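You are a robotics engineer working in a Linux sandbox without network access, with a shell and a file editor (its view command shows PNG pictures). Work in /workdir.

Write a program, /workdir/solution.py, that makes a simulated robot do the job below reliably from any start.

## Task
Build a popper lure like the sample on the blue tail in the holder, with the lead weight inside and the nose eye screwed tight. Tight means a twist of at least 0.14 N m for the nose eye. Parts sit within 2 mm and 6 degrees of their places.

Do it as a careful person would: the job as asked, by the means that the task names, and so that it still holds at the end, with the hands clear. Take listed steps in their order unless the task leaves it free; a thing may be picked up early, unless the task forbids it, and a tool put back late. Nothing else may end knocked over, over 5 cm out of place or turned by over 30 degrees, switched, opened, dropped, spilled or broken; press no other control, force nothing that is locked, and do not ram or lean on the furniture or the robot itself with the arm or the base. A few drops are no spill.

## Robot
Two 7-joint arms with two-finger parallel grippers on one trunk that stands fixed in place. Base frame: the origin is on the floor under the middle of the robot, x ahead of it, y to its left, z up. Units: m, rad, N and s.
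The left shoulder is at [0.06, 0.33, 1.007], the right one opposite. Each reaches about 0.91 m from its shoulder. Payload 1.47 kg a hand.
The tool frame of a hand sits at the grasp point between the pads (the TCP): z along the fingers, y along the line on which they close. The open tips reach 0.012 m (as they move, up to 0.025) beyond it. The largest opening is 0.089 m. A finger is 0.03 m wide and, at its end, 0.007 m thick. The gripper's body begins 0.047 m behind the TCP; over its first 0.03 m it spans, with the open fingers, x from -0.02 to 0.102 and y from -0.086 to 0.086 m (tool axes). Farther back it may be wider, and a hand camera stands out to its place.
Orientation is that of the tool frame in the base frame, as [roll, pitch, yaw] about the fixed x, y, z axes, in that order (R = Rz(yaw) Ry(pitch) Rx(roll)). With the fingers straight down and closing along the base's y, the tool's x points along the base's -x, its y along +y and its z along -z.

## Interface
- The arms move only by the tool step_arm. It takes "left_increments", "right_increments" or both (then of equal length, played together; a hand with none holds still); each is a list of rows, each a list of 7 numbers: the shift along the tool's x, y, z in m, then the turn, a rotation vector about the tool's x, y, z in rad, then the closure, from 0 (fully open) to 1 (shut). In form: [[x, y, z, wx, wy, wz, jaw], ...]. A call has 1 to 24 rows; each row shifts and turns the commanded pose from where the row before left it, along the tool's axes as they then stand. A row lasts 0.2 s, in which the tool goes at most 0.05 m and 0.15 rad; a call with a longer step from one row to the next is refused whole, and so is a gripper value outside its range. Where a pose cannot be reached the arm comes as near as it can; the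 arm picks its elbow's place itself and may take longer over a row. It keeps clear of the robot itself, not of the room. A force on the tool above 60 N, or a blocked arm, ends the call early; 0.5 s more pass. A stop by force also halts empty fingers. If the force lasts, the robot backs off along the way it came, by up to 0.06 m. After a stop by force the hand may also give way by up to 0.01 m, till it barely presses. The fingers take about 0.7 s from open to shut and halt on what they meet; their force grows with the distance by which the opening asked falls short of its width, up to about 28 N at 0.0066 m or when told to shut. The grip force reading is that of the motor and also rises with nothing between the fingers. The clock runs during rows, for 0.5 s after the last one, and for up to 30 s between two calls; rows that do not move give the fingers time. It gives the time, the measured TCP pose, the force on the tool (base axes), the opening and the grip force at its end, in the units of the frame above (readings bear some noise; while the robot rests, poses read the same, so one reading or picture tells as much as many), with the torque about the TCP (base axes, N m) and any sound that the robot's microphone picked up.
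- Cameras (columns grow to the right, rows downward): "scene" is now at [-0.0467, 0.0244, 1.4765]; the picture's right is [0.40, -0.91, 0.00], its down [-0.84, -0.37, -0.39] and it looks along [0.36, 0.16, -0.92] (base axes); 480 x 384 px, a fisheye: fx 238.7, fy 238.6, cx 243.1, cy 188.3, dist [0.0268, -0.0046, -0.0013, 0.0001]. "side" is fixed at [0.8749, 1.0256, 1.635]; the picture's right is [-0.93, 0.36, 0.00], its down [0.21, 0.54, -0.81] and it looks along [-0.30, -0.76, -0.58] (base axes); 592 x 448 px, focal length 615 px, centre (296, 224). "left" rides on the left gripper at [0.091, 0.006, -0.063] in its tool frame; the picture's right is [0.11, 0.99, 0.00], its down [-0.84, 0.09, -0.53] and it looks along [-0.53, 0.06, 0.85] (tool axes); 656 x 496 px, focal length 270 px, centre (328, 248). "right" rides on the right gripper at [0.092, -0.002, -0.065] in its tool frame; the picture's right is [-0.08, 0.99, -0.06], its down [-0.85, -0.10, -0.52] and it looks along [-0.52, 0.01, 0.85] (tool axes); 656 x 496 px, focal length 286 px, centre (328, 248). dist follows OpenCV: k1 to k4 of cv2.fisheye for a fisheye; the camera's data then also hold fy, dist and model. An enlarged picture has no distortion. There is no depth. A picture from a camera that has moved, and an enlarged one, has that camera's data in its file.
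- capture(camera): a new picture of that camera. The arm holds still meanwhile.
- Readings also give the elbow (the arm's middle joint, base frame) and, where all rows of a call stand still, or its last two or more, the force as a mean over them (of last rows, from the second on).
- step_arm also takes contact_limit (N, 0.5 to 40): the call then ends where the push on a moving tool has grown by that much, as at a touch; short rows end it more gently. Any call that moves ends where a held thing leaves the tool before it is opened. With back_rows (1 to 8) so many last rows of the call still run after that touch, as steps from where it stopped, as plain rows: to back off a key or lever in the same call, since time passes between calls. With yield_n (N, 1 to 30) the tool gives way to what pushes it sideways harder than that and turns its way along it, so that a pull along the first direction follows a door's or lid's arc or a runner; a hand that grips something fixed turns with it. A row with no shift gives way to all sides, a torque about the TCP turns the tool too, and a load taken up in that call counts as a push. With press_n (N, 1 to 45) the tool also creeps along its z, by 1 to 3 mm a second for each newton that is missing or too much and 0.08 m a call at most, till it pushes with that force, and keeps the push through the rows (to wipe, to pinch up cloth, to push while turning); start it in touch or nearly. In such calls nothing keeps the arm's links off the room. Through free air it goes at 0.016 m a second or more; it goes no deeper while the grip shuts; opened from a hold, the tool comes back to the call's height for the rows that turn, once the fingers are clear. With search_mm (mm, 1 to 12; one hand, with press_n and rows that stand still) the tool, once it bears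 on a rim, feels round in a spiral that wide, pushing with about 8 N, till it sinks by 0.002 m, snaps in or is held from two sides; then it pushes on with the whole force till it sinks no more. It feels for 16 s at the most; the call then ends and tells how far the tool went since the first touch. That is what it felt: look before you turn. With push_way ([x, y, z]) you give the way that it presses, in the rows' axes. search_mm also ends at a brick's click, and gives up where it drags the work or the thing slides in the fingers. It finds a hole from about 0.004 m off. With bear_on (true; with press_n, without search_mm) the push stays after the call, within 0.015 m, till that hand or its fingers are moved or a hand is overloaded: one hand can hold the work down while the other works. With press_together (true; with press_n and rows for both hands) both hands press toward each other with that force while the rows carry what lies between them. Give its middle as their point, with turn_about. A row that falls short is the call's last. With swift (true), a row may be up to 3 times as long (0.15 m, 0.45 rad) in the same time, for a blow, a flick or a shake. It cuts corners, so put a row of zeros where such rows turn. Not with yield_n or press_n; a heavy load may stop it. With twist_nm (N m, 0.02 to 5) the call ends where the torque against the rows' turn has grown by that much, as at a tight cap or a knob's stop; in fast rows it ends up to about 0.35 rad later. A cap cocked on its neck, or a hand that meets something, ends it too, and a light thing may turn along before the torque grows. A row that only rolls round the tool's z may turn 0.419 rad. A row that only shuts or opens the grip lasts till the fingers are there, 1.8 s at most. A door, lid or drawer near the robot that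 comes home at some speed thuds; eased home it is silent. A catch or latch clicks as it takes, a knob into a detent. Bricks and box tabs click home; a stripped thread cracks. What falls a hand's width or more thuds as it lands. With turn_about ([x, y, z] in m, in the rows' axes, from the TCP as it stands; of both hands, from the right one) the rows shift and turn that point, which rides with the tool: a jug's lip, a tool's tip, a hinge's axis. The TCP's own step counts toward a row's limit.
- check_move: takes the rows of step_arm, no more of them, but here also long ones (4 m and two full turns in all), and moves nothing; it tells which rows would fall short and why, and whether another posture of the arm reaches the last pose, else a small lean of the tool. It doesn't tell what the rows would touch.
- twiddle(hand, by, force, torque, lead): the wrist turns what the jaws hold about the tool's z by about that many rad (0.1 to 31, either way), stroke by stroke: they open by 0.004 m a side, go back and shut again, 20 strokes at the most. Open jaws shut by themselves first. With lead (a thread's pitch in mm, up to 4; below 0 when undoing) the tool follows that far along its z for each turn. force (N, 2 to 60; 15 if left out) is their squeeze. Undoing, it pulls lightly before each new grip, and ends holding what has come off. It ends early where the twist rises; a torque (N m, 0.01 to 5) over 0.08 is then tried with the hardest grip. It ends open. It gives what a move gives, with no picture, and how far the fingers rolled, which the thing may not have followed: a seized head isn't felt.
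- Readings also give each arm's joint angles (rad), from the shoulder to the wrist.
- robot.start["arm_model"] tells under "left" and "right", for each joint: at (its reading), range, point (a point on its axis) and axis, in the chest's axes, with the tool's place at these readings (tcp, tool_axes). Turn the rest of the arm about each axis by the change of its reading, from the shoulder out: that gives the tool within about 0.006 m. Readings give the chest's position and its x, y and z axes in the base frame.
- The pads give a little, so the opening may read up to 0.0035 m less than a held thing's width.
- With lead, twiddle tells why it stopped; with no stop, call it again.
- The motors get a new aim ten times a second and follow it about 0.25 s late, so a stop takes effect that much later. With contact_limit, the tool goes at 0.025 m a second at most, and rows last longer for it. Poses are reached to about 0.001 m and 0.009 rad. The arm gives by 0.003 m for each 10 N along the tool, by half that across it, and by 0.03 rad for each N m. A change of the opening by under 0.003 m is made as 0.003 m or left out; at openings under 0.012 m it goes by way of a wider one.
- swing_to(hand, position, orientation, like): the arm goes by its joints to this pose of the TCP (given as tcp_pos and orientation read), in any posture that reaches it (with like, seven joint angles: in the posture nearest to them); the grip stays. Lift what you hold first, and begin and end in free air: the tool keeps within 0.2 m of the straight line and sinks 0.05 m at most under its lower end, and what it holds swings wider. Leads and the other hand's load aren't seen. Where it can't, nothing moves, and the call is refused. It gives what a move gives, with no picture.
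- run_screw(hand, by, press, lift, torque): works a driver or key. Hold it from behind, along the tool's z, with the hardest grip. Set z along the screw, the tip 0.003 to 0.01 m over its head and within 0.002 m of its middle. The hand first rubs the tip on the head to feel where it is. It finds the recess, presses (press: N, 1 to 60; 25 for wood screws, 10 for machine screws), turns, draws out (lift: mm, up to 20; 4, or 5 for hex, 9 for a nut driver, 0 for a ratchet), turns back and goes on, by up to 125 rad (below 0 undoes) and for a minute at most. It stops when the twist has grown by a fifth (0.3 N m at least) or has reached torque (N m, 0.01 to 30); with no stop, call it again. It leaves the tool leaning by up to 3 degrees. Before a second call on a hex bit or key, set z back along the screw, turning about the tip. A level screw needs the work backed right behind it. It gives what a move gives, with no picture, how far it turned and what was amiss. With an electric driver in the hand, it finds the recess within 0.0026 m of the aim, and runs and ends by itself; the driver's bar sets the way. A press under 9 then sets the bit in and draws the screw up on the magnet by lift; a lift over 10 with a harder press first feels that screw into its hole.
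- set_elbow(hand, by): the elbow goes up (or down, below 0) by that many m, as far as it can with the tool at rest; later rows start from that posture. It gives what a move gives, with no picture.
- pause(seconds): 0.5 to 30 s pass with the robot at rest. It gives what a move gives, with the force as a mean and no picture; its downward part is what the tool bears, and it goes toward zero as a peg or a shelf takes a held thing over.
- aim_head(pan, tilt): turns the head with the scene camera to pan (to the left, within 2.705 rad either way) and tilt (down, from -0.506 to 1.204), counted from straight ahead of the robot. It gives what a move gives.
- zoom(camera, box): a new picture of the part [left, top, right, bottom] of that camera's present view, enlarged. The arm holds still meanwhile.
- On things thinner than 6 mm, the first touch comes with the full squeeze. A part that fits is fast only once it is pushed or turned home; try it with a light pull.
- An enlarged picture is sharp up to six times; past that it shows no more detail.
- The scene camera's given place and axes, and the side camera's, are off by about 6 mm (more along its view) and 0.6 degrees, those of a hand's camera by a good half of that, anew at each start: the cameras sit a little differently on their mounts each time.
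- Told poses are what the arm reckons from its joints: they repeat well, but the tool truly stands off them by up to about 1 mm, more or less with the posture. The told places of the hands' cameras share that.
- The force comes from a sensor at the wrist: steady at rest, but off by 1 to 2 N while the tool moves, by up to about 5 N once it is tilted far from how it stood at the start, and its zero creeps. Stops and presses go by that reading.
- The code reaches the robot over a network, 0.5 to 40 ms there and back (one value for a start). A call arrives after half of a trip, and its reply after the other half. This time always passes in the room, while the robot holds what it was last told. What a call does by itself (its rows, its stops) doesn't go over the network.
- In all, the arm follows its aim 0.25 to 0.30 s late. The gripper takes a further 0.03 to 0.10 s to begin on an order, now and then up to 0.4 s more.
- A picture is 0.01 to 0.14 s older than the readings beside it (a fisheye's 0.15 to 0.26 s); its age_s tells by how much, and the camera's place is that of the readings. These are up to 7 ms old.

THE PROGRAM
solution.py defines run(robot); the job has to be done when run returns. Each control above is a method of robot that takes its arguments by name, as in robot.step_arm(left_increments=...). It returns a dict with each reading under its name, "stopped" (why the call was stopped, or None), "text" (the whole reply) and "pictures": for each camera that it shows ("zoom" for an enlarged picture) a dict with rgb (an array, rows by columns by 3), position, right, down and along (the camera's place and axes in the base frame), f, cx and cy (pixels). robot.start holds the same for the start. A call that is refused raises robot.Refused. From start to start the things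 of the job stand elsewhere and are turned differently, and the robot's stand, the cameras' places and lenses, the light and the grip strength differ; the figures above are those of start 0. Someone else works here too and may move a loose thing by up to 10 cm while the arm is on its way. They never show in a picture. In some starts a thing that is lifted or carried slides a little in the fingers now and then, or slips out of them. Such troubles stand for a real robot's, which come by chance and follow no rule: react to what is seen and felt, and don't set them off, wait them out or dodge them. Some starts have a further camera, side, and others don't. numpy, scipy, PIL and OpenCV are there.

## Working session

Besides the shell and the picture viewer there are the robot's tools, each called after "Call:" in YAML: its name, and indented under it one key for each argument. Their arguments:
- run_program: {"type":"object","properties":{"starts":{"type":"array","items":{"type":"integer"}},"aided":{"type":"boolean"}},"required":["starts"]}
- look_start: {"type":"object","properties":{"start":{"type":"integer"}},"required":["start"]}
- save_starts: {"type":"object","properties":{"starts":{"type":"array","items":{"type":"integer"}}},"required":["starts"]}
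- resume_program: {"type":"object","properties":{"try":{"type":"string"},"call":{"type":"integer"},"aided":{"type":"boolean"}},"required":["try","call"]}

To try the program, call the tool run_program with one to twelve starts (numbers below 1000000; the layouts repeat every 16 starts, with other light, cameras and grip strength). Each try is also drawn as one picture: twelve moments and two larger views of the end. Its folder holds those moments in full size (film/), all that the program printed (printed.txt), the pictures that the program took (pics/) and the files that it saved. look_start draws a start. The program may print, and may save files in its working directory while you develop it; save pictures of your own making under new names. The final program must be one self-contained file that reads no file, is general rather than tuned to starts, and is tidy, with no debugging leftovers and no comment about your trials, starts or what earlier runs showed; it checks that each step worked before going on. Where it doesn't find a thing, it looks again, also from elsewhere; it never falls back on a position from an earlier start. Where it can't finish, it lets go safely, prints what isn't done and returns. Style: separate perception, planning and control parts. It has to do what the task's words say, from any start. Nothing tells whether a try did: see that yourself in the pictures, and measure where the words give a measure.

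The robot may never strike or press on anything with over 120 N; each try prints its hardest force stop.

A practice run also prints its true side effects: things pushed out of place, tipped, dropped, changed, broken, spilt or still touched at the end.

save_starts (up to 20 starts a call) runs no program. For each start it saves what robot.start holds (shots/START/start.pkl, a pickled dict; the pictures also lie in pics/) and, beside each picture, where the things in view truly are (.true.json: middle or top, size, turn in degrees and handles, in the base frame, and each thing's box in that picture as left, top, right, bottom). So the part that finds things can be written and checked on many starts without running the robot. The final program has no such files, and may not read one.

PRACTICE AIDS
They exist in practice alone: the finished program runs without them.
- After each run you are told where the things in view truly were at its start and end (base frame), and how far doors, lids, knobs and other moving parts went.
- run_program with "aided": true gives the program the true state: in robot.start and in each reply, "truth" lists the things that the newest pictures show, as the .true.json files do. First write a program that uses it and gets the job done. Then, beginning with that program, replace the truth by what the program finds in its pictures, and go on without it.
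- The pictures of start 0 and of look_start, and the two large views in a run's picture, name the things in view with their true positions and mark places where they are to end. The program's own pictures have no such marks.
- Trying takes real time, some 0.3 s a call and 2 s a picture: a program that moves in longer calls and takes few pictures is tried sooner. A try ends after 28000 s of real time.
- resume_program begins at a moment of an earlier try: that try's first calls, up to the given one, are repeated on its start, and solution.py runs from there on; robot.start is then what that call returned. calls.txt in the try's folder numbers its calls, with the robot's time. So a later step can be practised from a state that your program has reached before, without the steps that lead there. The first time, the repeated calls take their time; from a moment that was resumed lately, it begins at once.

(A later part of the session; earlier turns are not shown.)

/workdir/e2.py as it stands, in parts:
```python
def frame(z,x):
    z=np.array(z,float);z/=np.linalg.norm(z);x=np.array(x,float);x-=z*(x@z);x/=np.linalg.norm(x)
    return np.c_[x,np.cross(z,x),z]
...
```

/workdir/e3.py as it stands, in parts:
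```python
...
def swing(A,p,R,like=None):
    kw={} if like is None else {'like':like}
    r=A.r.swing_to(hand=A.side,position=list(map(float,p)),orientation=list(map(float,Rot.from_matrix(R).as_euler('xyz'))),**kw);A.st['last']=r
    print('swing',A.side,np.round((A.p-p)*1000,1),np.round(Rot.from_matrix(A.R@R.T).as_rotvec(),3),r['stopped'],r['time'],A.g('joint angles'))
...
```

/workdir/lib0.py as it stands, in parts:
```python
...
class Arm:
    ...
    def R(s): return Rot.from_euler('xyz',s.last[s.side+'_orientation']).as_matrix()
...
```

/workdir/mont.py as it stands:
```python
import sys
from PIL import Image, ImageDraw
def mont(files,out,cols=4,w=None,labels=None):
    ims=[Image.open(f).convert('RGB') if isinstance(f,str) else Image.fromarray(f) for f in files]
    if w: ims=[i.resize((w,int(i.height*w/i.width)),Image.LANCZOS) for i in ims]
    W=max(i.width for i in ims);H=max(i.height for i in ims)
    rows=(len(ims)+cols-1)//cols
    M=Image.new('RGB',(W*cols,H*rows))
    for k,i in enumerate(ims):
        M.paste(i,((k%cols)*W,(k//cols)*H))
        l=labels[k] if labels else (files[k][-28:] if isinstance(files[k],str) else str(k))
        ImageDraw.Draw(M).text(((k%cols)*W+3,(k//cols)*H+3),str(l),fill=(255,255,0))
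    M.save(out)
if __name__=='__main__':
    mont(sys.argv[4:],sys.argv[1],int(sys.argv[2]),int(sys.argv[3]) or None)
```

View /workdir/tmp/a.png

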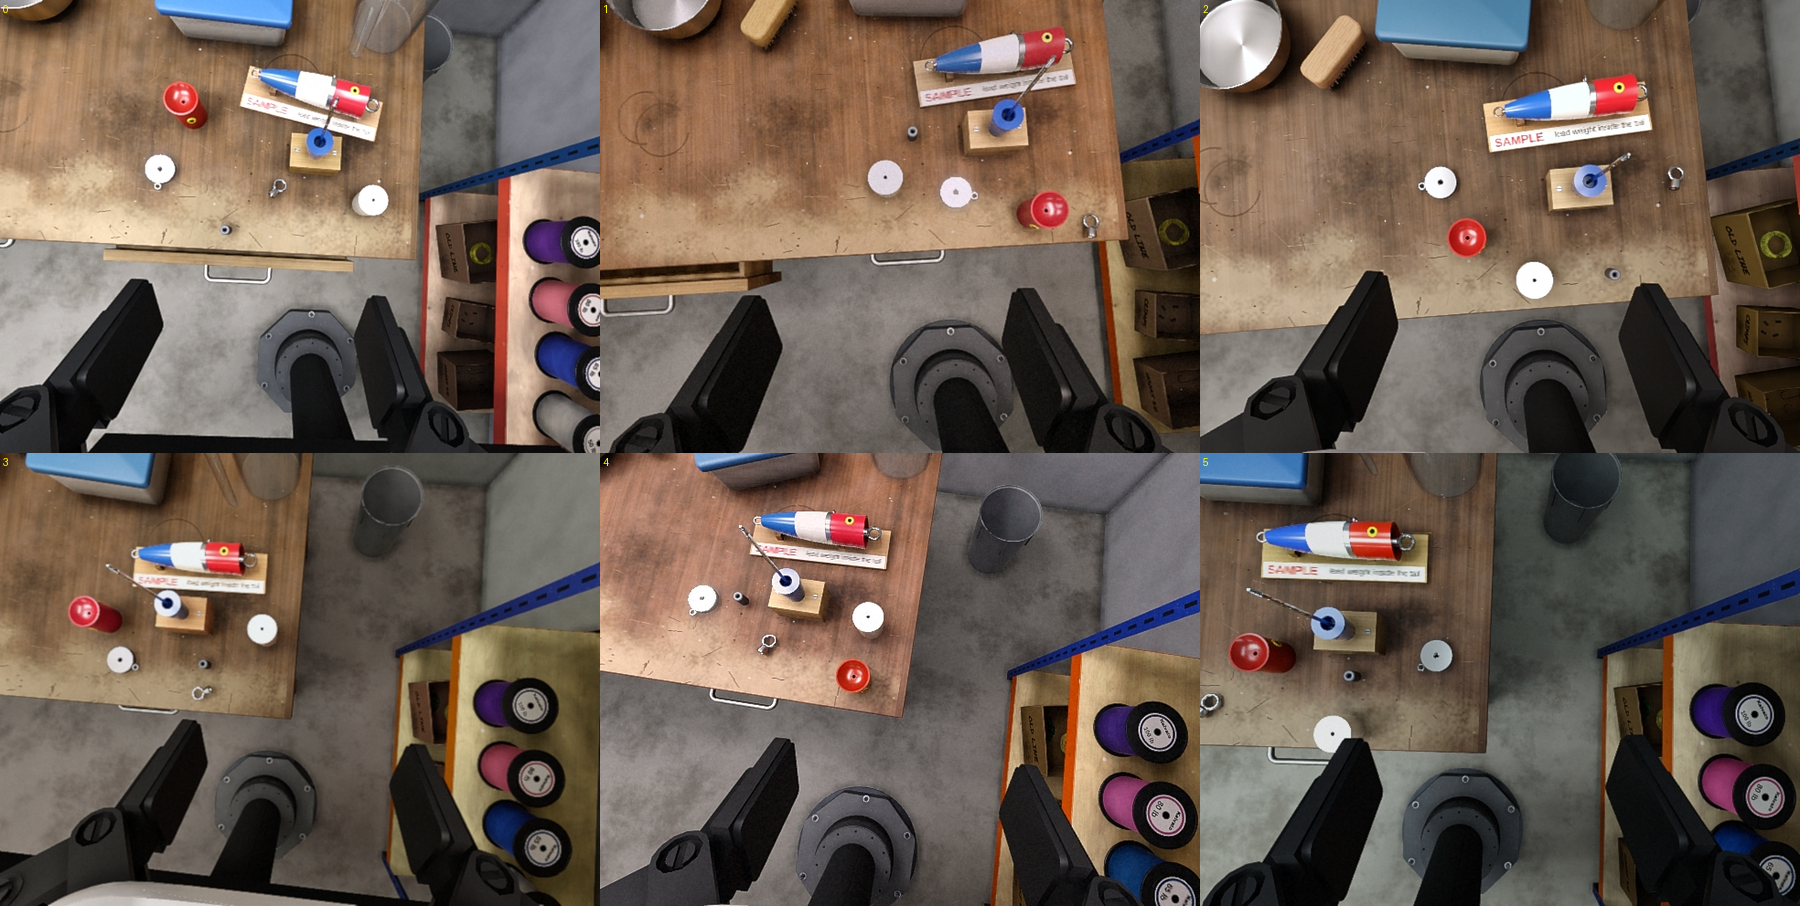

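View /workdir/tmp/b.png

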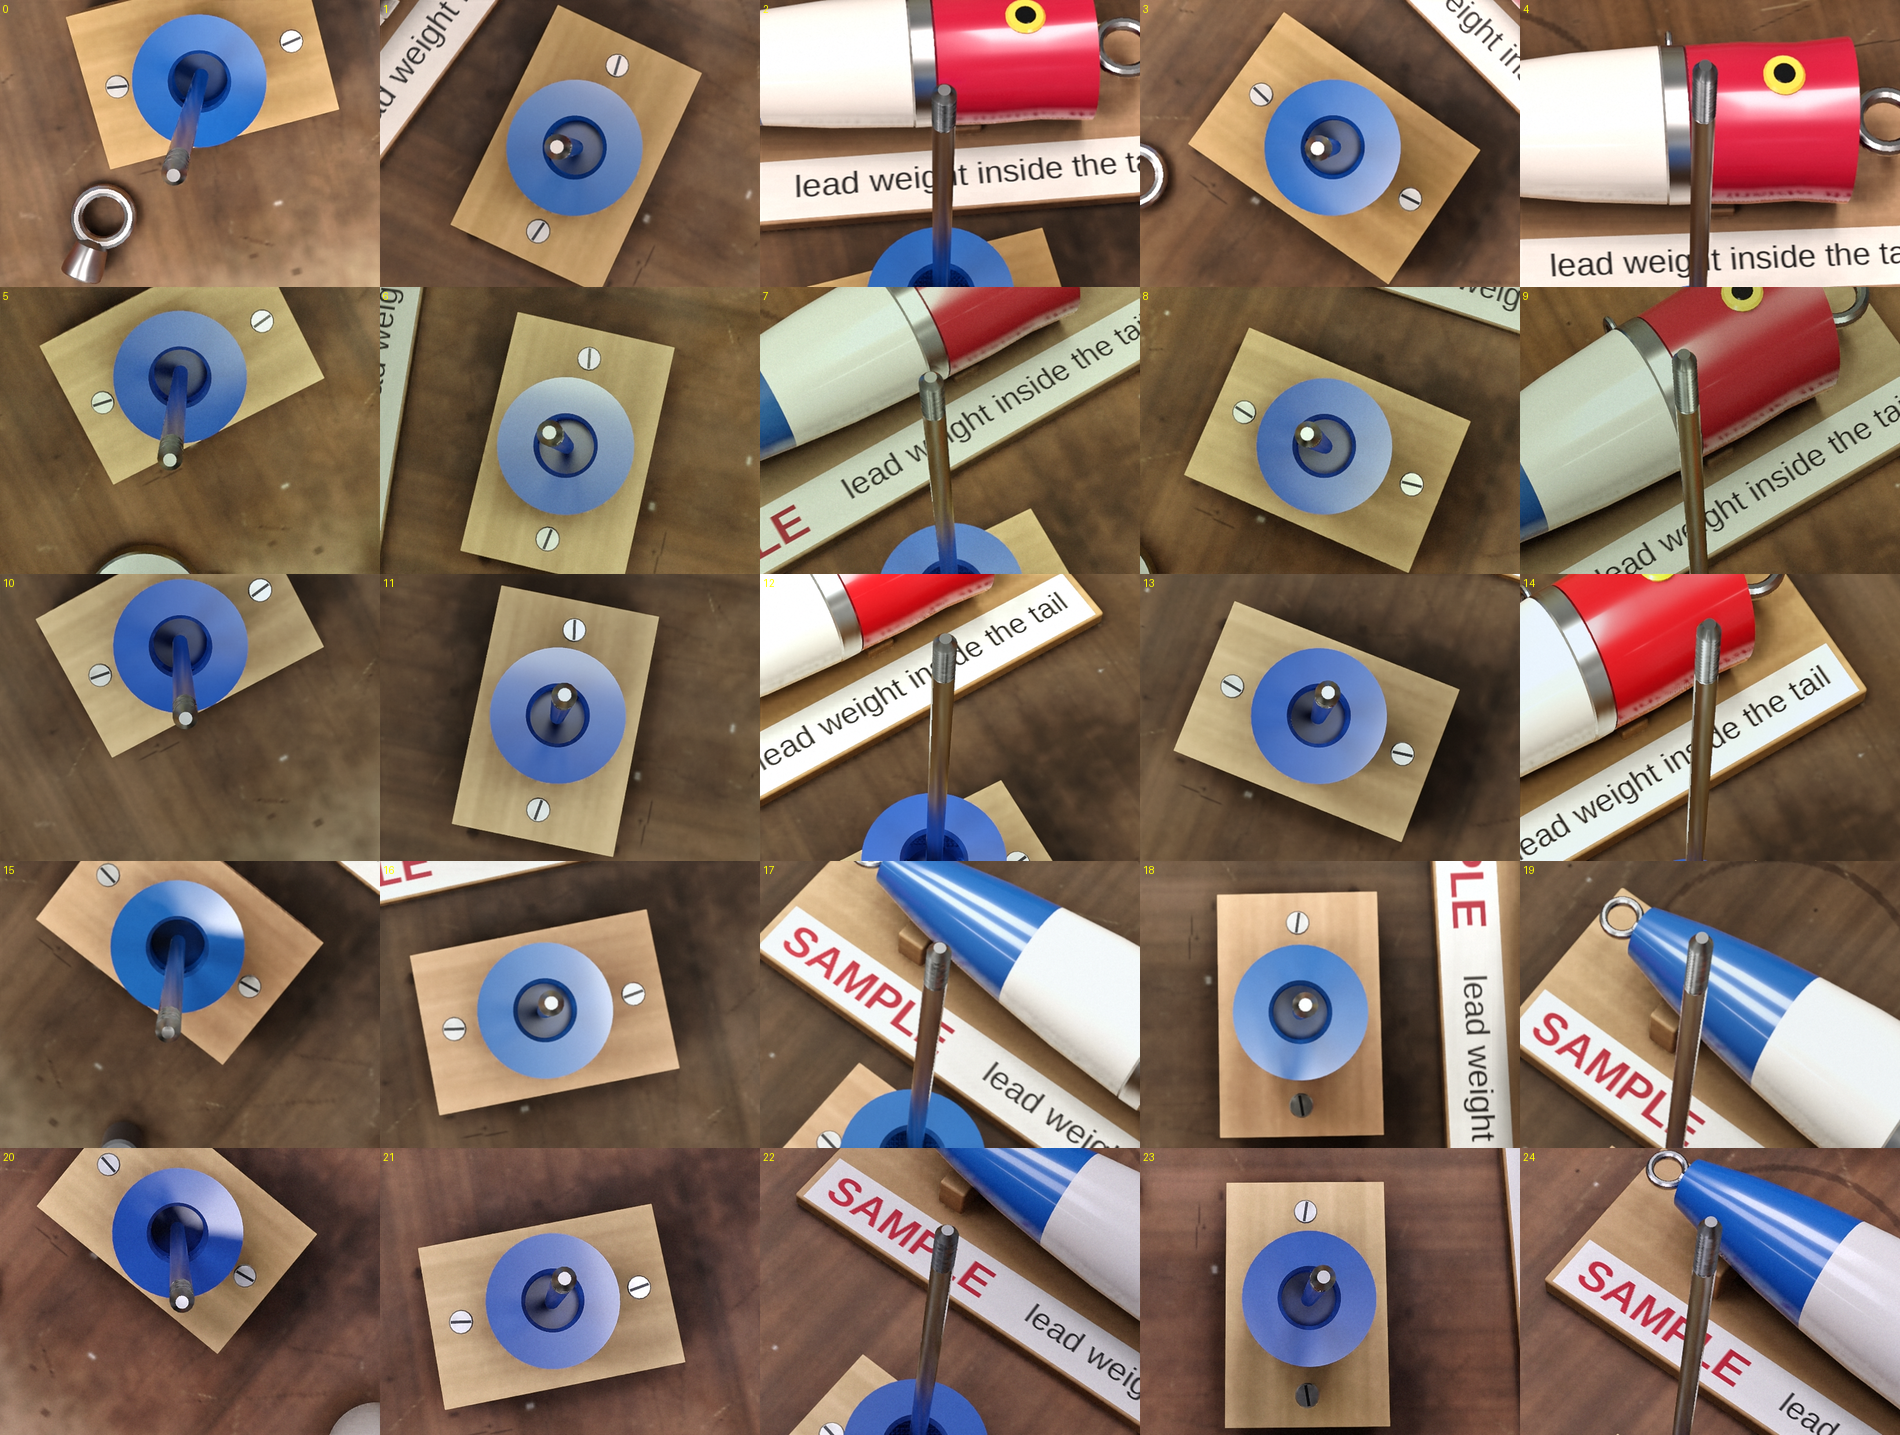

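```bash
cd /workdir; mkdir -p src; cat > src/p0_geometry.py <<'E'
"""Builds the popper lure on the tail that stands in the holder."""

from dataclasses import dataclass
from functools import cached_property

import cv2
import numpy as np
from scipy.optimize import least_squares
from scipy.spatial.transform import Rotation

MM = 0.001
DEG = np.pi / 180
UP = np.array([0.0, 0.0, 1.0])


# =============================================================================
# Geometry
# =============================================================================

def rotation(vector):
    return cv2.Rodrigues(np.asarray(vector, float))[0]


def rotation_vector(matrix):
    return Rotation.from_matrix(matrix).as_rotvec()


def unit(vector):
    return vector / (np.linalg.norm(vector, axis=-1, keepdims=True) + 1e-12)


def wrap(angle, period=2 * np.pi):
    return (angle + period / 2) % period - period / 2


def heading(vector):
    return np.arctan2(vector[1], vector[0])


def angle_between(a, b):
    return np.arctan2(np.linalg.norm(np.cross(a, b)), a @ b)


def shortest_turn(a, b):
    """The rotation vector that takes direction a to direction b."""
    return unit(np.cross(a, b)) * angle_between(a, b)


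class Pose:
    """A rigid placement: rotation matrix R and position p."""

    def __init__(self, p=(0, 0, 0), R=np.eye(3)):
        self.p = np.array(p, float)
        self.R = np.array(R, float)

    def __mul__(self, other):
        return Pose(self(other.p), self.R @ other.R)

    def __call__(self, points):
        return np.asarray(points) @ self.R.T + self.p

    def inverse(self):
        return Pose(-self.R.T @ self.p, self.R.T)

    def shifted(self, by):
        return Pose(self.p + by, self.R)

    def at_height(self, z):
        return Pose([self.p[0], self.p[1], z], self.R)

    def turned(self, vector, about):
        turn = rotation(vector)
        return Pose(about + turn @ (self.p - about), turn @ self.R)

    @property
    def axis(self):
        return self.R[:, 2]

    @property
    def yaw(self):
        return heading(self.R[:, 0])


E
cat > src/p1_shapes.py <<'E'
# =============================================================================
# Shapes of the things
# =============================================================================

class Lathe:
    """A solid of revolution, given by its section as (radius, height) corners in mm.

    `rims` lists the corners that show as circles, `flanks` the sides that show in silhouette.
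    """

    CELL = 0.05 * MM

    def __init__(self, section, rims, flanks=(), place=Pose()):
        self.section = np.array(section, float) * MM
        self.rims, self.flanks, self.place = rims, flanks, place
        self.corner = np.array([0.0, self.section[:, 1].min() - MM])
        cells = np.round((self.section - self.corner) / self.CELL).astype(np.int32)
        solid = np.zeros(cells.max(0)[::-1] + 20, np.uint8)
        self.solid = cv2.erode(cv2.fillPoly(solid, [cells], 1), np.ones((5, 5))) > 0

    def contains(self, points):
        local = self.place.inverse()(points)
        col = np.hypot(local[..., 0], local[..., 1]) / self.CELL
        row = (local[..., 2] - self.corner[1]) / self.CELL
        rows, cols = self.solid.shape
        return self.solid[np.clip(row, 0, rows - 1).astype(int), np.clip(col, 0, cols - 1).astype(int)]

    def curves(self, eye):
        """Points and tangents of the curves that may show from `eye`."""
        eye = self.place.inverse()(eye)
        for radius, z in self.section[list(self.rims)]:
            a = np.linspace(0, 2 * np.pi, int(24 + 2000 * radius), endpoint=False)
            points = np.c_[radius * np.cos(a), radius * np.sin(a), np.full_like(a, z)]
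            yield self.place(points), np.c_[-np.sin(a), np.cos(a), 0 * a] @ self.place.R.T
        for i in self.flanks:
            (r0, z0), (r1, z1) = self.section[i:i + 2]
            cosine = (r0 + (r1 - r0) / (z1 - z0) * (eye[2] - z0)) / (np.hypot(*eye[:2]) + 1e-9)
            if abs(cosine) > 0.95:
                continue
            for a in heading(eye) + np.array([-1, 1]) * np.arccos(cosine):
                low = np.array([r0 * np.cos(a), r0 * np.sin(a), z0])
                run = np.array([r1 * np.cos(a), r1 * np.sin(a), z1]) - low
                count = int(np.linalg.norm(np.cross(run, unit(eye - low))) / (1.2 * MM))
                along = (np.arange(count)[:, None] + 0.5) / max(count, 1)
                yield self.place(low + along * run), np.tile(self.place.R @ unit(run), (count, 1))


class Shape:
    """A thing made of solids of revolution."""

    RAY = np.geomspace(0.3 * MM, 110 * MM, 36)[:, None]

    def __init__(self, *lathes):
        self.lathes = lathes

    def hides(self, points, eye):
        rays = points[:, None] + unit(eye - points)[:, None] * self.RAY
        return np.any([lathe.contains(rays).any(1) for lathe in self.lathes], axis=0)

    def outline(self, eye):
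        """Points and tangents of the edges that show from `eye`, in the thing's frame."""
        curves = [curve for lathe in self.lathes for curve in lathe.curves(eye)]
        points, tangents = (np.concatenate(column) for column in zip(*curves))
        seen = ~self.hides(points, eye)
        return points[seen], tangents[seen]


E
cat > src/p2_vision.py <<'E'
# =============================================================================
# Perception
# =============================================================================

class View:
    """A pinhole picture with its camera's pose. `mount` corrects the pose that the robot tells."""

    def __init__(self, picture, mount=Pose(), blockers=()):
        axes = np.array([picture["right"], picture["down"], picture["along"]]).T
        self.told = Pose(picture["position"], Rotation.from_matrix(axes).as_matrix())
        self.camera = self.told * mount
        self.f = picture["f"]
        self.centre = np.array([picture["cx"], picture["cy"]]) - 0.5
        self.rgb = picture["rgb"]
        self.size = np.array(self.rgb.shape[1::-1])
        self.blockers = blockers
        self.fields = {}

    def project(self, points):
        local = (np.asarray(points) - self.camera.p) @ self.camera.R
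        return self.centre + self.f * local[..., :2] / np.maximum(local[..., 2:], 1e-3)

    def ray(self, pixel):
        return self.camera.R @ np.append((pixel - self.centre) / self.f, 1.0)

    def on_plane(self, pixel, point, normal=UP):
        ray = self.ray(pixel)
        return self.camera.p + ray * ((point - self.camera.p) @ normal) / (ray @ normal)

    def pixels_per_metre(self, point):
        return self.f / max((point - self.camera.p) @ self.camera.axis, 1e-3)

    @cached_property
    def smooth(self):
        return cv2.GaussianBlur(self.rgb.astype(np.float32), (0, 0), 1.0)

    @cached_property
    def unblocked(self):
        mask = np.ones(self.rgb.shape[:2], np.uint8)
        for corners in self.blockers:
            hull = cv2.convexHull(np.clip(self.project(corners), -2e4, 2e4).astype(np.int32))
            cv2.fillConvexPoly(mask, hull, 0)
        return mask > 0

    def shows(self, pixels):
        inside = np.all((pixels > 2) & (pixels < self.size - 3), axis=-1)
        index = np.clip(pixels, 0, self.size - 1).astype(int)
        return inside & self.unblocked[index[..., 1], index[..., 0]]

    def colours(self, pixels):
        grid = np.asarray(pixels, np.float32)
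        return cv2.remap(self.smooth, grid, None, cv2.INTER_LINEAR, borderMode=cv2.BORDER_REPLICATE)

    def edge_field(self, step):
        """Edge directions as complex numbers of twice the angle, one for each step x step pixels."""
        if step not in self.fields:
            fine = max(step // 2, 1)
            image = self.smooth if step == 1 else cv2.GaussianBlur(self.smooth, (0, 0), 0.5 * fine)
            gradient = (cv2.Sobel(image, -1, 1, 0) + 1j * cv2.Sobel(image, -1, 0, 1)) / 8
            tensor = (gradient ** 2).mean(2)
            floor = (1.5 + 0.025 * image.mean(2)) ** 2 / fine
            field = tensor / (np.abs(tensor) + floor) * self.unblocked
            pair = cv2.GaussianBlur(np.dstack([field.real, field.imag]), (0, 0), 0.5 * step)[::step, ::step]
            self.fields[step] = (pair[..., 0] + 1j * pair[..., 1]).astype(np.complex64)
        return self.fields[step]

    def outline(self, shape, pose):
        """The thing's edge points in its own frame, their pixels and their normals in the picture."""
        points, tangents = shape.outline(pose.inverse()(self.camera.p))
        pixels = self.project(pose(points))
        along = unit(self.project(pose(points + 1e-5 * tangents)) - pixels)
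        return points, pixels, along[:, ::-1] * [1, -1]


def slide_outline(view, shape, pose, reach, grain, normal=UP):
    """Slides the thing in a plane by up to `reach` to where its outline lies best on edges.

    Returns the score and the pose.
    """
    scale = view.pixels_per_metre(pose.p)
    step = max(int(round(grain * scale)), 1)
    field = view.edge_field(step)
    points, pixels, normals = view.outline(shape, pose)
    span = int(reach * scale / step) + 1
    score = np.zeros((2 * span + 1, 2 * span + 1), np.complex64)
    weights = ((normals[:, 0] - 1j * normals[:, 1]) ** 2).astype(np.complex64)
    for (col, row), weight in zip(np.round(pixels / step).astype(int) - span, weights):
        patch = field[max(row, 0):max(row + 2 * span + 1, 0), max(col, 0):max(col + 2 * span + 1, 0)]
        top, left = max(-row, 0), max(-col, 0)
        score[top:top + patch.shape[0], left:left + patch.shape[1]] += weight * patch
    row, col = np.unravel_index(np.argmax(score.real), score.shape)
    middle = pose(points.mean(0))
    found = view.on_plane(view.project(middle) + step * np.array([col - span, row - span]), middle, normal)
    return score.real[row, col] / len(points), pose.shifted(found - middle)


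def nearest_edges(view, pixels, normals, reach):
    """Offsets along the normals to the nearest clear edge, and which points have one."""
    offsets = np.arange(-int(reach) - 3, int(reach) + 4)
    grid = pixels[:, None] + normals[:, None] * offsets[:, None]
    along = (normals[:, ::-1] * [1, -1])[:, None]
    colours = np.mean([view.colours(grid + k * along) for k in (-2, 0, 2)], axis=0)
    slope = np.linalg.norm(colours[:, 2:] - colours[:, :-2], axis=2) / 2
    left, middle, right = slope[:, :-2], slope[:, 1:-1], slope[:, 2:]
    peak = (middle > left) & (middle >= right) & (middle > 2.5)
    merit = np.where(peak, np.sqrt(middle) * np.exp(-(offsets[2:-2] / reach) ** 2), 0)
    best = np.arange(len(pixels)), merit.argmax(1)
    bend = np.minimum(left[best] - 2 * middle[best] + right[best], -1e-6)
    found = offsets[2:-2][best[1]] + np.clip(0.5 * (left[best] - right[best]) / bend, -1, 1)
    return found, peak[best]


def fit_outline(views, shape, pose, slack, pivot=(0, 0, 0), reach=1.2 * MM):
    """Settles the outline on the edges of all views.

    `slack` tells how far the pose may plausibly shift (m) and turn (rad) about `pivot`, by base axis.
    Returns the share of the outline that lies on edges, and the pose.
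    """
    slack, about = np.array(slack, float), pose(pivot)

    def placed(x):
        return pose.turned(x[3:] * slack[3:], about).shifted(x[:3] * slack[:3])

    x, support = np.zeros(6), 0.0
    for shrink in (1, 1, 0.7, 0.5, 0.35, 0.25, 0.2, 0.2):
        normal_matrix, pull, hits = np.eye(6), -x, []
        now = placed(x)
        for view in views:
            points, pixels, normals = view.outline(shape, now)
            seen = view.shows(pixels)
            if seen.sum() < max(12, 0.25 * len(seen)):
                continue
            points, pixels, normals = points[seen], pixels[seen], normals[seen]
            window = max(shrink * reach * view.pixels_per_metre(about), 2.5)
            offsets, found = nearest_edges(view, pixels, normals, window)
            moved = [view.project(placed(x + 1e-3 * e)(points)) - pixels for e in np.eye(6)]
            jacobian = np.sum(np.array(moved) * normals, axis=2).T / 1e-3
            spread = 0.3 * window
            weights = found / (1 + (offsets / spread) ** 2) ** 2 / (2 * spread) ** 2
            normal_matrix += jacobian.T @ (jacobian * weights[:, None])
            pull += jacobian.T @ (weights * offsets)
            hits.append(found & (np.abs(offsets) < 1.3))
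        if not hits:
            return 0.0, pose
        x = x + np.linalg.solve(normal_matrix, pull)
        support = np.concatenate(hits).mean()
    return support, placed(x)


E
cat > dv.py <<'E'
import glob,pickle,sys,time
_src=''.join(open(f).read() for f in sorted(glob.glob('/workdir/src/p*.py')))
open('/workdir/tmp/_all.py','w').write(_src)
exec(compile(_src,'/workdir/tmp/_all.py','exec'))
from mont import mont
np.set_printoptions(precision=2,suppress=True,linewidth=200)
def draw(view,items,gamma=1):
    im=(255*(view.rgb/255.)**gamma).astype(np.uint8).copy()
    for sh,po in items:
        _,px,_=view.outline(sh,po)
        for q,s in zip(px,view.shows(px)): cv2.circle(im,(int(q[0]*16),int(q[1]*16)),20,(0,255,0) if s else (255,0,255),-1,cv2.LINE_AA,4)
    return im
E
cat > v3.py <<'E'
from dv import *
D={s:pickle.load(open(f'runs/006_start{s}/out.pkl','rb')) for s in(0,1,5,7,11,14)}
TOP=Shape(Lathe([(0,-1),(17,-1),(17.5,0),(0,0)],[2]))
TIP=Shape(Lathe([(0,-1),(.5,-1),(1,0),(0,0)],[2]))
cal={}
for s,(out,T) in D.items():
  for side in('left','right'):
    tip0=np.array(T['blue lure tail']['centre'])+[0,0,.085];top0=tip0-[0,0,.103]
    tops=[View(e[2]) for e in out if e[0]=='top' and e[1]==side];tips=[View(e[2]) for e in out if e[0]=='tip' and e[1]==side]
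    obs=[]
    for v,w in zip(tops,tips):
        sc,p=slide_outline(v,TOP,Pose(top0),.015,.0006)
        su,p=fit_outline([v],TOP,p,[.01,.01,.01,0,0,0])
        sc2,q=slide_outline(w,TIP,p.shifted([0,0,.103]),.003,.00008)
        su2,q=fit_outline([w],TIP,q,[.01,.01,0,0,0,0],reach=.0003)
        obs.append((v,p.p,w,q.p,su2))
    def res(x):
        m=Pose(x[:3],rotation(x[3:6]));r=[]
        for v,p,w,q,su in obs:
            a=v.told.inverse()(p);b=(v.told*m).inverse()(x[6:9]);r+=[*((a[:2]/a[2]-b[:2]/b[2])*b[2]/1e-4),(a[2]*x[12]-b[2])/3e-4]
            a=w.told.inverse()(q);b=(w.told*m).inverse()(x[9:12]);r+=[*((a[:2]/a[2]-b[:2]/b[2])*b[2]/1e-4)]
        return np.r_[r,x[:3]/.004,x[3:6]/.006]
    o=least_squares(res,np.r_[np.zeros(6),top0,tip0,1],loss='cauchy',f_scale=2,x_scale=1e-3);x=o.x
    sd=np.sqrt(np.diag(np.linalg.inv(o.jac.T@o.jac)))
    print(s,side[0],'m',x[:6]*1e3,'tip-true',(x[9:12]-tip0)*1e3,'tip-top',(x[9:12]-x[6:9])*1e3,'scale %.4f'%x[12],'rms %.2f max %.1f'%(np.sqrt(np.median(o.fun[:25]**2)),np.abs(o.fun[:25]).max()),np.array([k[4] for k in obs]))
    cal[s,side]=(Pose(x[:3],rotation(x[3:6])).__dict__,x[6:9],x[9:12])
print(sd*1e3)
pickle.dump(cal,open('tmp/cal.pkl','wb'))
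E
time python3 v3.py
```

```text
0 l m [ 1.48 -0.56 -0.18 -0.92  0.92  1.66] tip-true [ 0.06 -0.08  0.42] tip-top [ -0.12   0.05 100.15] scale 1.0016 rms 0.35 max 1.7 [1.   1.   1.   1.   0.85]
0 r m [ 0.7  -0.23 -0.22  5.63  5.82 -3.6 ] tip-true [-0.18  0.03 -0.29] tip-top [-0.06 -0.02 99.98] scale 0.9998 rms 0.39 max 3.3 [0.92 1.   0.92 1.   1.  ]
1 l m [ 3.56 -0.72 -1.26 -0.08 -0.56  4.83] tip-true [-0.23 -0.12  0.47] tip-top [ -0.12  -0.2  100.36] scale 1.0035 rms 0.68 max 6.0 [1.   1.   1.   1.   0.92]
1 r m [-1.04 -1.74 -3.97  1.25 10.37  6.74] tip-true [-0.94  0.71  0.97] tip-top [ -0.22   0.   100.31] scale 1.0035 rms 0.60 max 1.7 [1. 1. 1. 1. 1.]
5 l m [ 1.31  2.91 -1.65 -0.74 -0.53  0.4 ] tip-true [ 0.41  0.07 -1.18] tip-top [  0.04   0.2  100.1 ] scale 1.0018 rms 0.50 max 9.3 [1.   1.   0.96 1.   0.81]
5 r m [ 1.3  -1.7  -2.74 -1.5   1.45 -2.05] tip-true [ 0.47 -0.12  0.77] tip-top [-0.1   0.07 99.99] scale 1.0014 rms 0.23 max 1.2 [1. 1. 1. 1. 1.]
7 l m [ 1.54  1.66  3.97 -2.76  0.99 -7.75] tip-true [ 0.13 -0.02 -0.03] tip-top [-0.18  0.06 99.93] scale 0.9990 rms 0.69 max 2.1 [1.   1.   1.   1.   0.85]
7 r m [ 4.71  0.01 -4.23  1.15 -3.43 -4.82] tip-true [ 0.07 -0.36  1.2 ] tip-top [ -0.09   0.19 100.55] scale 1.0056 rms 0.59 max 9.0 [0.96 1.   1.   1.   1.  ]
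11 l m [ 5.69 -1.73  2.88 -3.37 -2.68 -3.62] tip-true [ 0.02 -0.55 -0.3 ] tip-top [  0.13   0.26 100.04] scale 1.0013 rms 0.32 max 1.6 [1. 1. 1. 1. 1.]
11 r m [ 1.27  0.29 -3.43 -4.93  1.6  -1.24] tip-true [-0.12  0.19 -1.71] tip-top [ 0.21  0.16 99.63] scale 0.9970 rms 0.28 max 4.3 [1. 1. 1. 1. 1.]
14 l m [ 1.39  2.24  2.68  3.3   1.21 -2.07] tip-true [-0.42 -0.32 -0.42] tip-top [ 0.02  0.02 99.95] scale 1.0002 rms 0.47 max 1.4 [1.   1.   0.88 1.   0.92]
14 r m [ 0.99 -0.89  2.3   4.03  2.03  1.25] tip-true [-0.72 -0.35 -0.37] tip-top [-0.    0.05 99.85] scale 0.9985 rms 0.44 max 1.2 [1. 1. 1. 1. 1.]
[0.26 0.25 0.25 1.24 1.29 0.73 0.1  0.1  0.3  0.09 0.09 0.21 1.41]
real	0m5.768s
user	0m4.989s
sys	0m0.774s
```

```bash
cd /workdir
cat > v4.py <<'E'
from dv import *
D={s:pickle.load(open(f'runs/006_start{s}/out.pkl','rb')) for s in(0,1,5,7,11,14)}
cal=pickle.load(open('tmp/cal.pkl','rb'))
def torus(R,r,place):
    k=r*0.414
    return Lathe([(R-r,-k),(R-k,-r),(R+k,-r),(R+r,-k),(R+r,k),(R+k,r),(R-k,r),(R-r,k)],range(8),place=place)
SH={'lead weight':Shape(Lathe([(2.5,1.5),(4,0),(6,0),(7,1),(7,19),(6,20),(4,20),(2.5,18.5)],range(8),[3])),
'white lure body':Shape(Lathe([(2.5,0),(17.5,0),(19.8,22.5),(21,45),(2.5,45)],[0,1,3,4],[1,2])),
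'silver hook collar':Shape(Lathe([(2.5,1.5),(4,0),(20,0),(21,1),(21,7),(20,8),(4,8),(2.5,6.5)],range(8),[3]),torus(4.3,1.2,Pose([.0255,0,.004]))),
'red lure head':Shape(Lathe([(2.5,0),(21,0),(21.5,25),(22.5,48),(20.5,48),(15,42),(9,39),(2.5,38)],[0,1,3,4,7],[1,2]),*[Lathe([(0,-1),(6,-1),(6,0.5),(5,1.3),(3,1.3),(0,1.3)],[2,4],place=Pose([0,s*.021,.028],rotation([-s*np.pi/2,0,0]))) for s in(1,-1)]),
'nose eye':Shape(Lathe([(0,0),(2.2,0),(6.2,0),(7,.8),(7,11.2),(6.2,12),(0,12)],[1,2,3,4,5],[3]),torus(9,2,Pose([0,0,.022],rotation([np.pi/2,0,0]))))}
ims=[]
for n,sh in SH.items():
  for s,(out,T) in D.items():
    es=[e for e in out if e[0]==n];side=es[0][1];m,top,tip=cal[s,side];table=tip[2]-.173
    vs=[View(e[2],Pose(**m)) for e in es]
    t=T[n];p=Pose([*t['centre'][:2],table],rotation([0,0,t['yaw']*DEG]))
    if n=='nose eye':
        c=[]
        for sg in(0,np.pi):
            R=rotation([0,0,t['yaw']*DEG+sg])@rotation([100*DEG,0,0]);q=Pose(np.array([*t['centre'][:2],table+.0052])-R@[0,0,.0165],R)
            c.append(slide_outline(vs[0],sh,q,.004,.0003))
        p=max(c,key=lambda k:k[0])[1]
    su,q=fit_outline(vs,sh,p,[.002,.002,0,0,0,.1])
    print(n,s,'%.2f'%su,(q.p-p.p)*1e3,'%.1f'%((q.yaw-p.yaw)/DEG))
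    if s in(0,5):
        for v in vs:
            im=draw(v,[(sh,q)]);_,px,_=v.outline(sh,q);c=(px.min(0)+px.max(0))/2;h=np.ptp(px,axis=0).max()/2+15
            ims.append(cv2.warpAffine(im,np.array([[1,0,h-c[0]],[0,1,h-c[1]]])*190/h,(380,380)))
mont(ims,'tmp/a.png',4)
E
time python3 v4.py
```

```text
lead weight 0 0.48 [-0.15 -0.18  0.  ] 0.0
lead weight 1 0.60 [0.07 0.12 0.  ] 0.0
lead weight 5 0.49 [0.1  0.53 0.  ] 0.0
lead weight 7 0.52 [-0.1  -0.21  0.  ] 0.0
lead weight 11 0.19 [-0.14 -0.19  0.  ] 0.0
lead weight 14 0.88 [-0.14 -0.16  0.  ] 0.0
white lure body 0 0.97 [ 0.59 -0.1   0.  ] -0.0
white lure body 1 0.77 [-0.32  0.41  0.  ] -0.0
white lure body 5 0.59 [-0.3   0.04  0.  ] -0.0
white lure body 7 0.35 [-0.03 -0.85  0.  ] 0.0
white lure body 11 0.65 [ 0.17 -0.11  0.  ] 0.0
white lure body 14 0.98 [0.17 0.4  0.  ] -0.0
silver hook collar 0 0.14 [0.05 0.03 0.  ] -0.3
silver hook collar 1 0.25 [-0.02 -0.08  0.  ] -0.3
silver hook collar 5 0.12 [0.03 0.22 0.  ] 0.7
silver hook collar 7 0.21 [0.17 0.16 0.  ] -0.1
silver hook collar 11 0.17 [ 0.03 -0.19  0.  ] 0.1
silver hook collar 14 0.12 [0.05 0.14 0.  ] 0.6
red lure head 0 0.82 [ 0.   -0.47  0.  ] 0.0
red lure head 1 0.85 [-0.27  1.04  0.  ] -2.5
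red lure head 5 0.60 [0.43 0.2  0.  ] -0.4
red lure head 7 0.88 [-0.15 -0.28  0.  ] 0.2
red lure head 11 0.84 [ 0.25 -0.32  0.  ] 0.2
red lure head 14 0.68 [0.06 0.05 0.  ] 0.6
nose eye 0 0.44 [-0.23  0.06  0.  ] 0.3
nose eye 1 0.44 [ 0.05 -0.    0.  ] -0.1
nose eye 5 0.44 [-0.1  -0.38  0.  ] 0.5
nose eye 7 0.41 [-0.12  0.06  0.  ] -0.3
nose eye 11 0.51 [ 0.02 -0.21  0.  ] 0.5
nose eye 14 0.48 [-0.09  0.03  0.  ] 0.4
real	0m3.616s
user	0m3.386s
sys	0m0.365s
```

View /workdir/tmp/a.png

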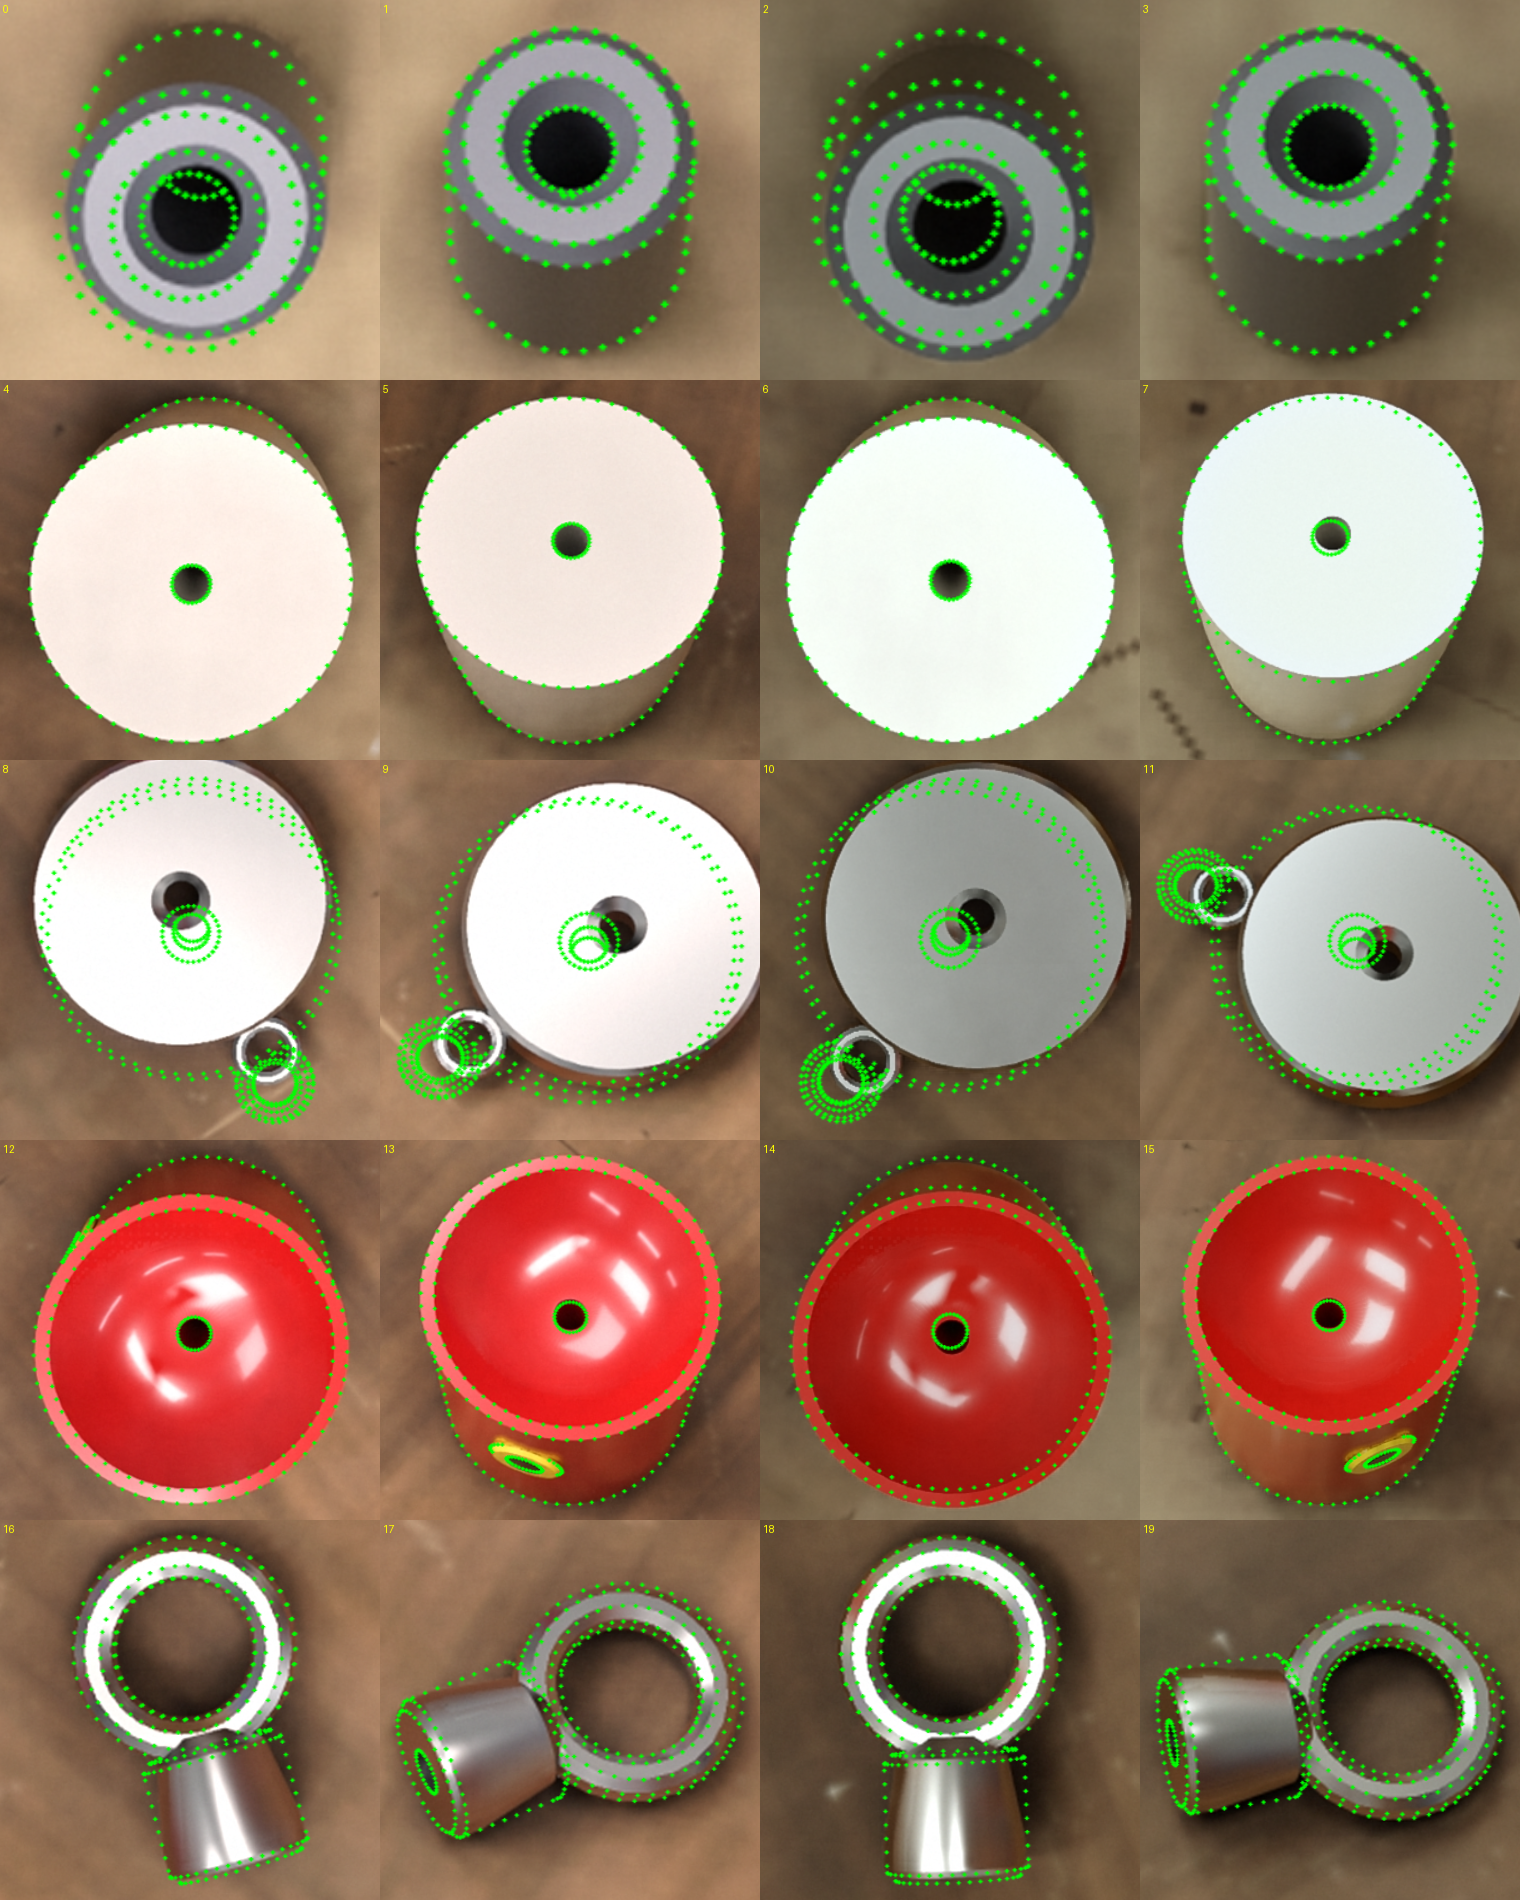

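```bash
cd /workdir; cat > v5.py <<'E'
exec(open('v4.py').read().split('ims=[]')[0])
from scipy.optimize import minimize
def eye(x):
    rh,r0,z1,r2,z2,r3,z3,zc,R,r,k,t=x
    return Shape(Lathe([(0,0),(rh,0),(r0,0),(7,z1),(r2,z2),(r3,z3),(0,z3)],[1,2,3,4],[3,4]),
      Lathe([(R-r,0),(R-k,-t),(R+k,-t),(R+r,0),(R+k,t),(R-k,t)],range(6),place=Pose([0,0,zc*MM],rotation([np.pi/2,0,0]))))
x0=np.array([2.1,6.2,.8,5.8,11,3,13,22,9,2,.9,1.8])
n='nose eye';sh=eye(x0);ims=[];V=[]
def rect(v,q,xr,zr,res,y=0):
    A,Z=np.meshgrid(np.arange(*xr,res),np.arange(*zr,res));P=np.dstack([A,0*A+y,Z])*MM
    im=cv2.remap(v.rgb,v.project(q(P)).astype(np.float32),None,cv2.INTER_CUBIC)
    for g in range(-40,60):
        x=int((g-xr[0])/res);yy=int((g-zr[0])/res);c=(255,0,0) if g%5==0 else (0,255,0)
        if 0<=x<im.shape[1]: im[::10 if g%5 else 3,x]=c
        if 0<=yy<im.shape[0] and g%5==0: im[yy,::3]=c
    return im
for s,(out,T) in D.items():
    es=[e for e in out if e[0]==n];side=es[0][1];m,top,tip=cal[s,side];table=tip[2]-.173;t=T[n]
    for e in es:
        v=View(e[2],Pose(**m));c=[]
        for sg in(0,np.pi):
            R=rotation([0,0,t['yaw']*DEG+sg])@rotation([100*DEG,0,0]);q=Pose(np.array([*t['centre'][:2],table+.0045])-R@[0,0,.0165],R)
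            c.append(slide_outline(v,sh,q,.004,.0003))
        p=max(c,key=lambda k:k[0])[1]
        su,q=fit_outline([v],sh,p,[.002,.002,0,0,0,.1],reach=.0006)
        e_=q.inverse()(v.camera.p)
        print(s,[round(k[0],2) for k in c],'%.2f'%su,unit(e_));V.append((v,q))
ims=[rect(*V[i],(-13,13),(-3,36),.05) for i in(4,0,1)]
mont(ims,'tmp/a.png',3)
E
python3 v5.py
```

```text
0 [np.float32(0.47), np.float32(0.11)] 0.49 [-0.09  0.99  0.07]
0 [np.float32(0.42), np.float32(0.19)] 0.57 [-0.26  0.93 -0.25]
1 [np.float32(0.48), np.float32(0.1)] 0.54 [-0.01  1.    0.08]
1 [np.float32(0.43), np.float32(0.12)] 0.58 [-0.29  0.94 -0.2 ]
5 [np.float32(0.52), np.float32(0.12)] 0.50 [0.01 1.   0.07]
5 [np.float32(0.45), np.float32(0.19)] 0.56 [-0.29  0.94 -0.18]
7 [np.float32(0.44), np.float32(0.08)] 0.47 [ 0.02  0.95 -0.32]
7 [np.float32(0.41), np.float32(0.12)] 0.53 [ 0.29  0.96 -0.04]
11 [np.float32(0.4), np.float32(0.1)] 0.57 [-0.13  0.99  0.04]
11 [np.float32(0.43), np.float32(0.11)] 0.54 [-0.19  0.92 -0.35]
14 [np.float32(0.43), np.float32(0.11)] 0.54 [-0.03  1.    0.07]
14 [np.float32(0.39), np.float32(0.18)] 0.57 [-0.28  0.93 -0.24]
```

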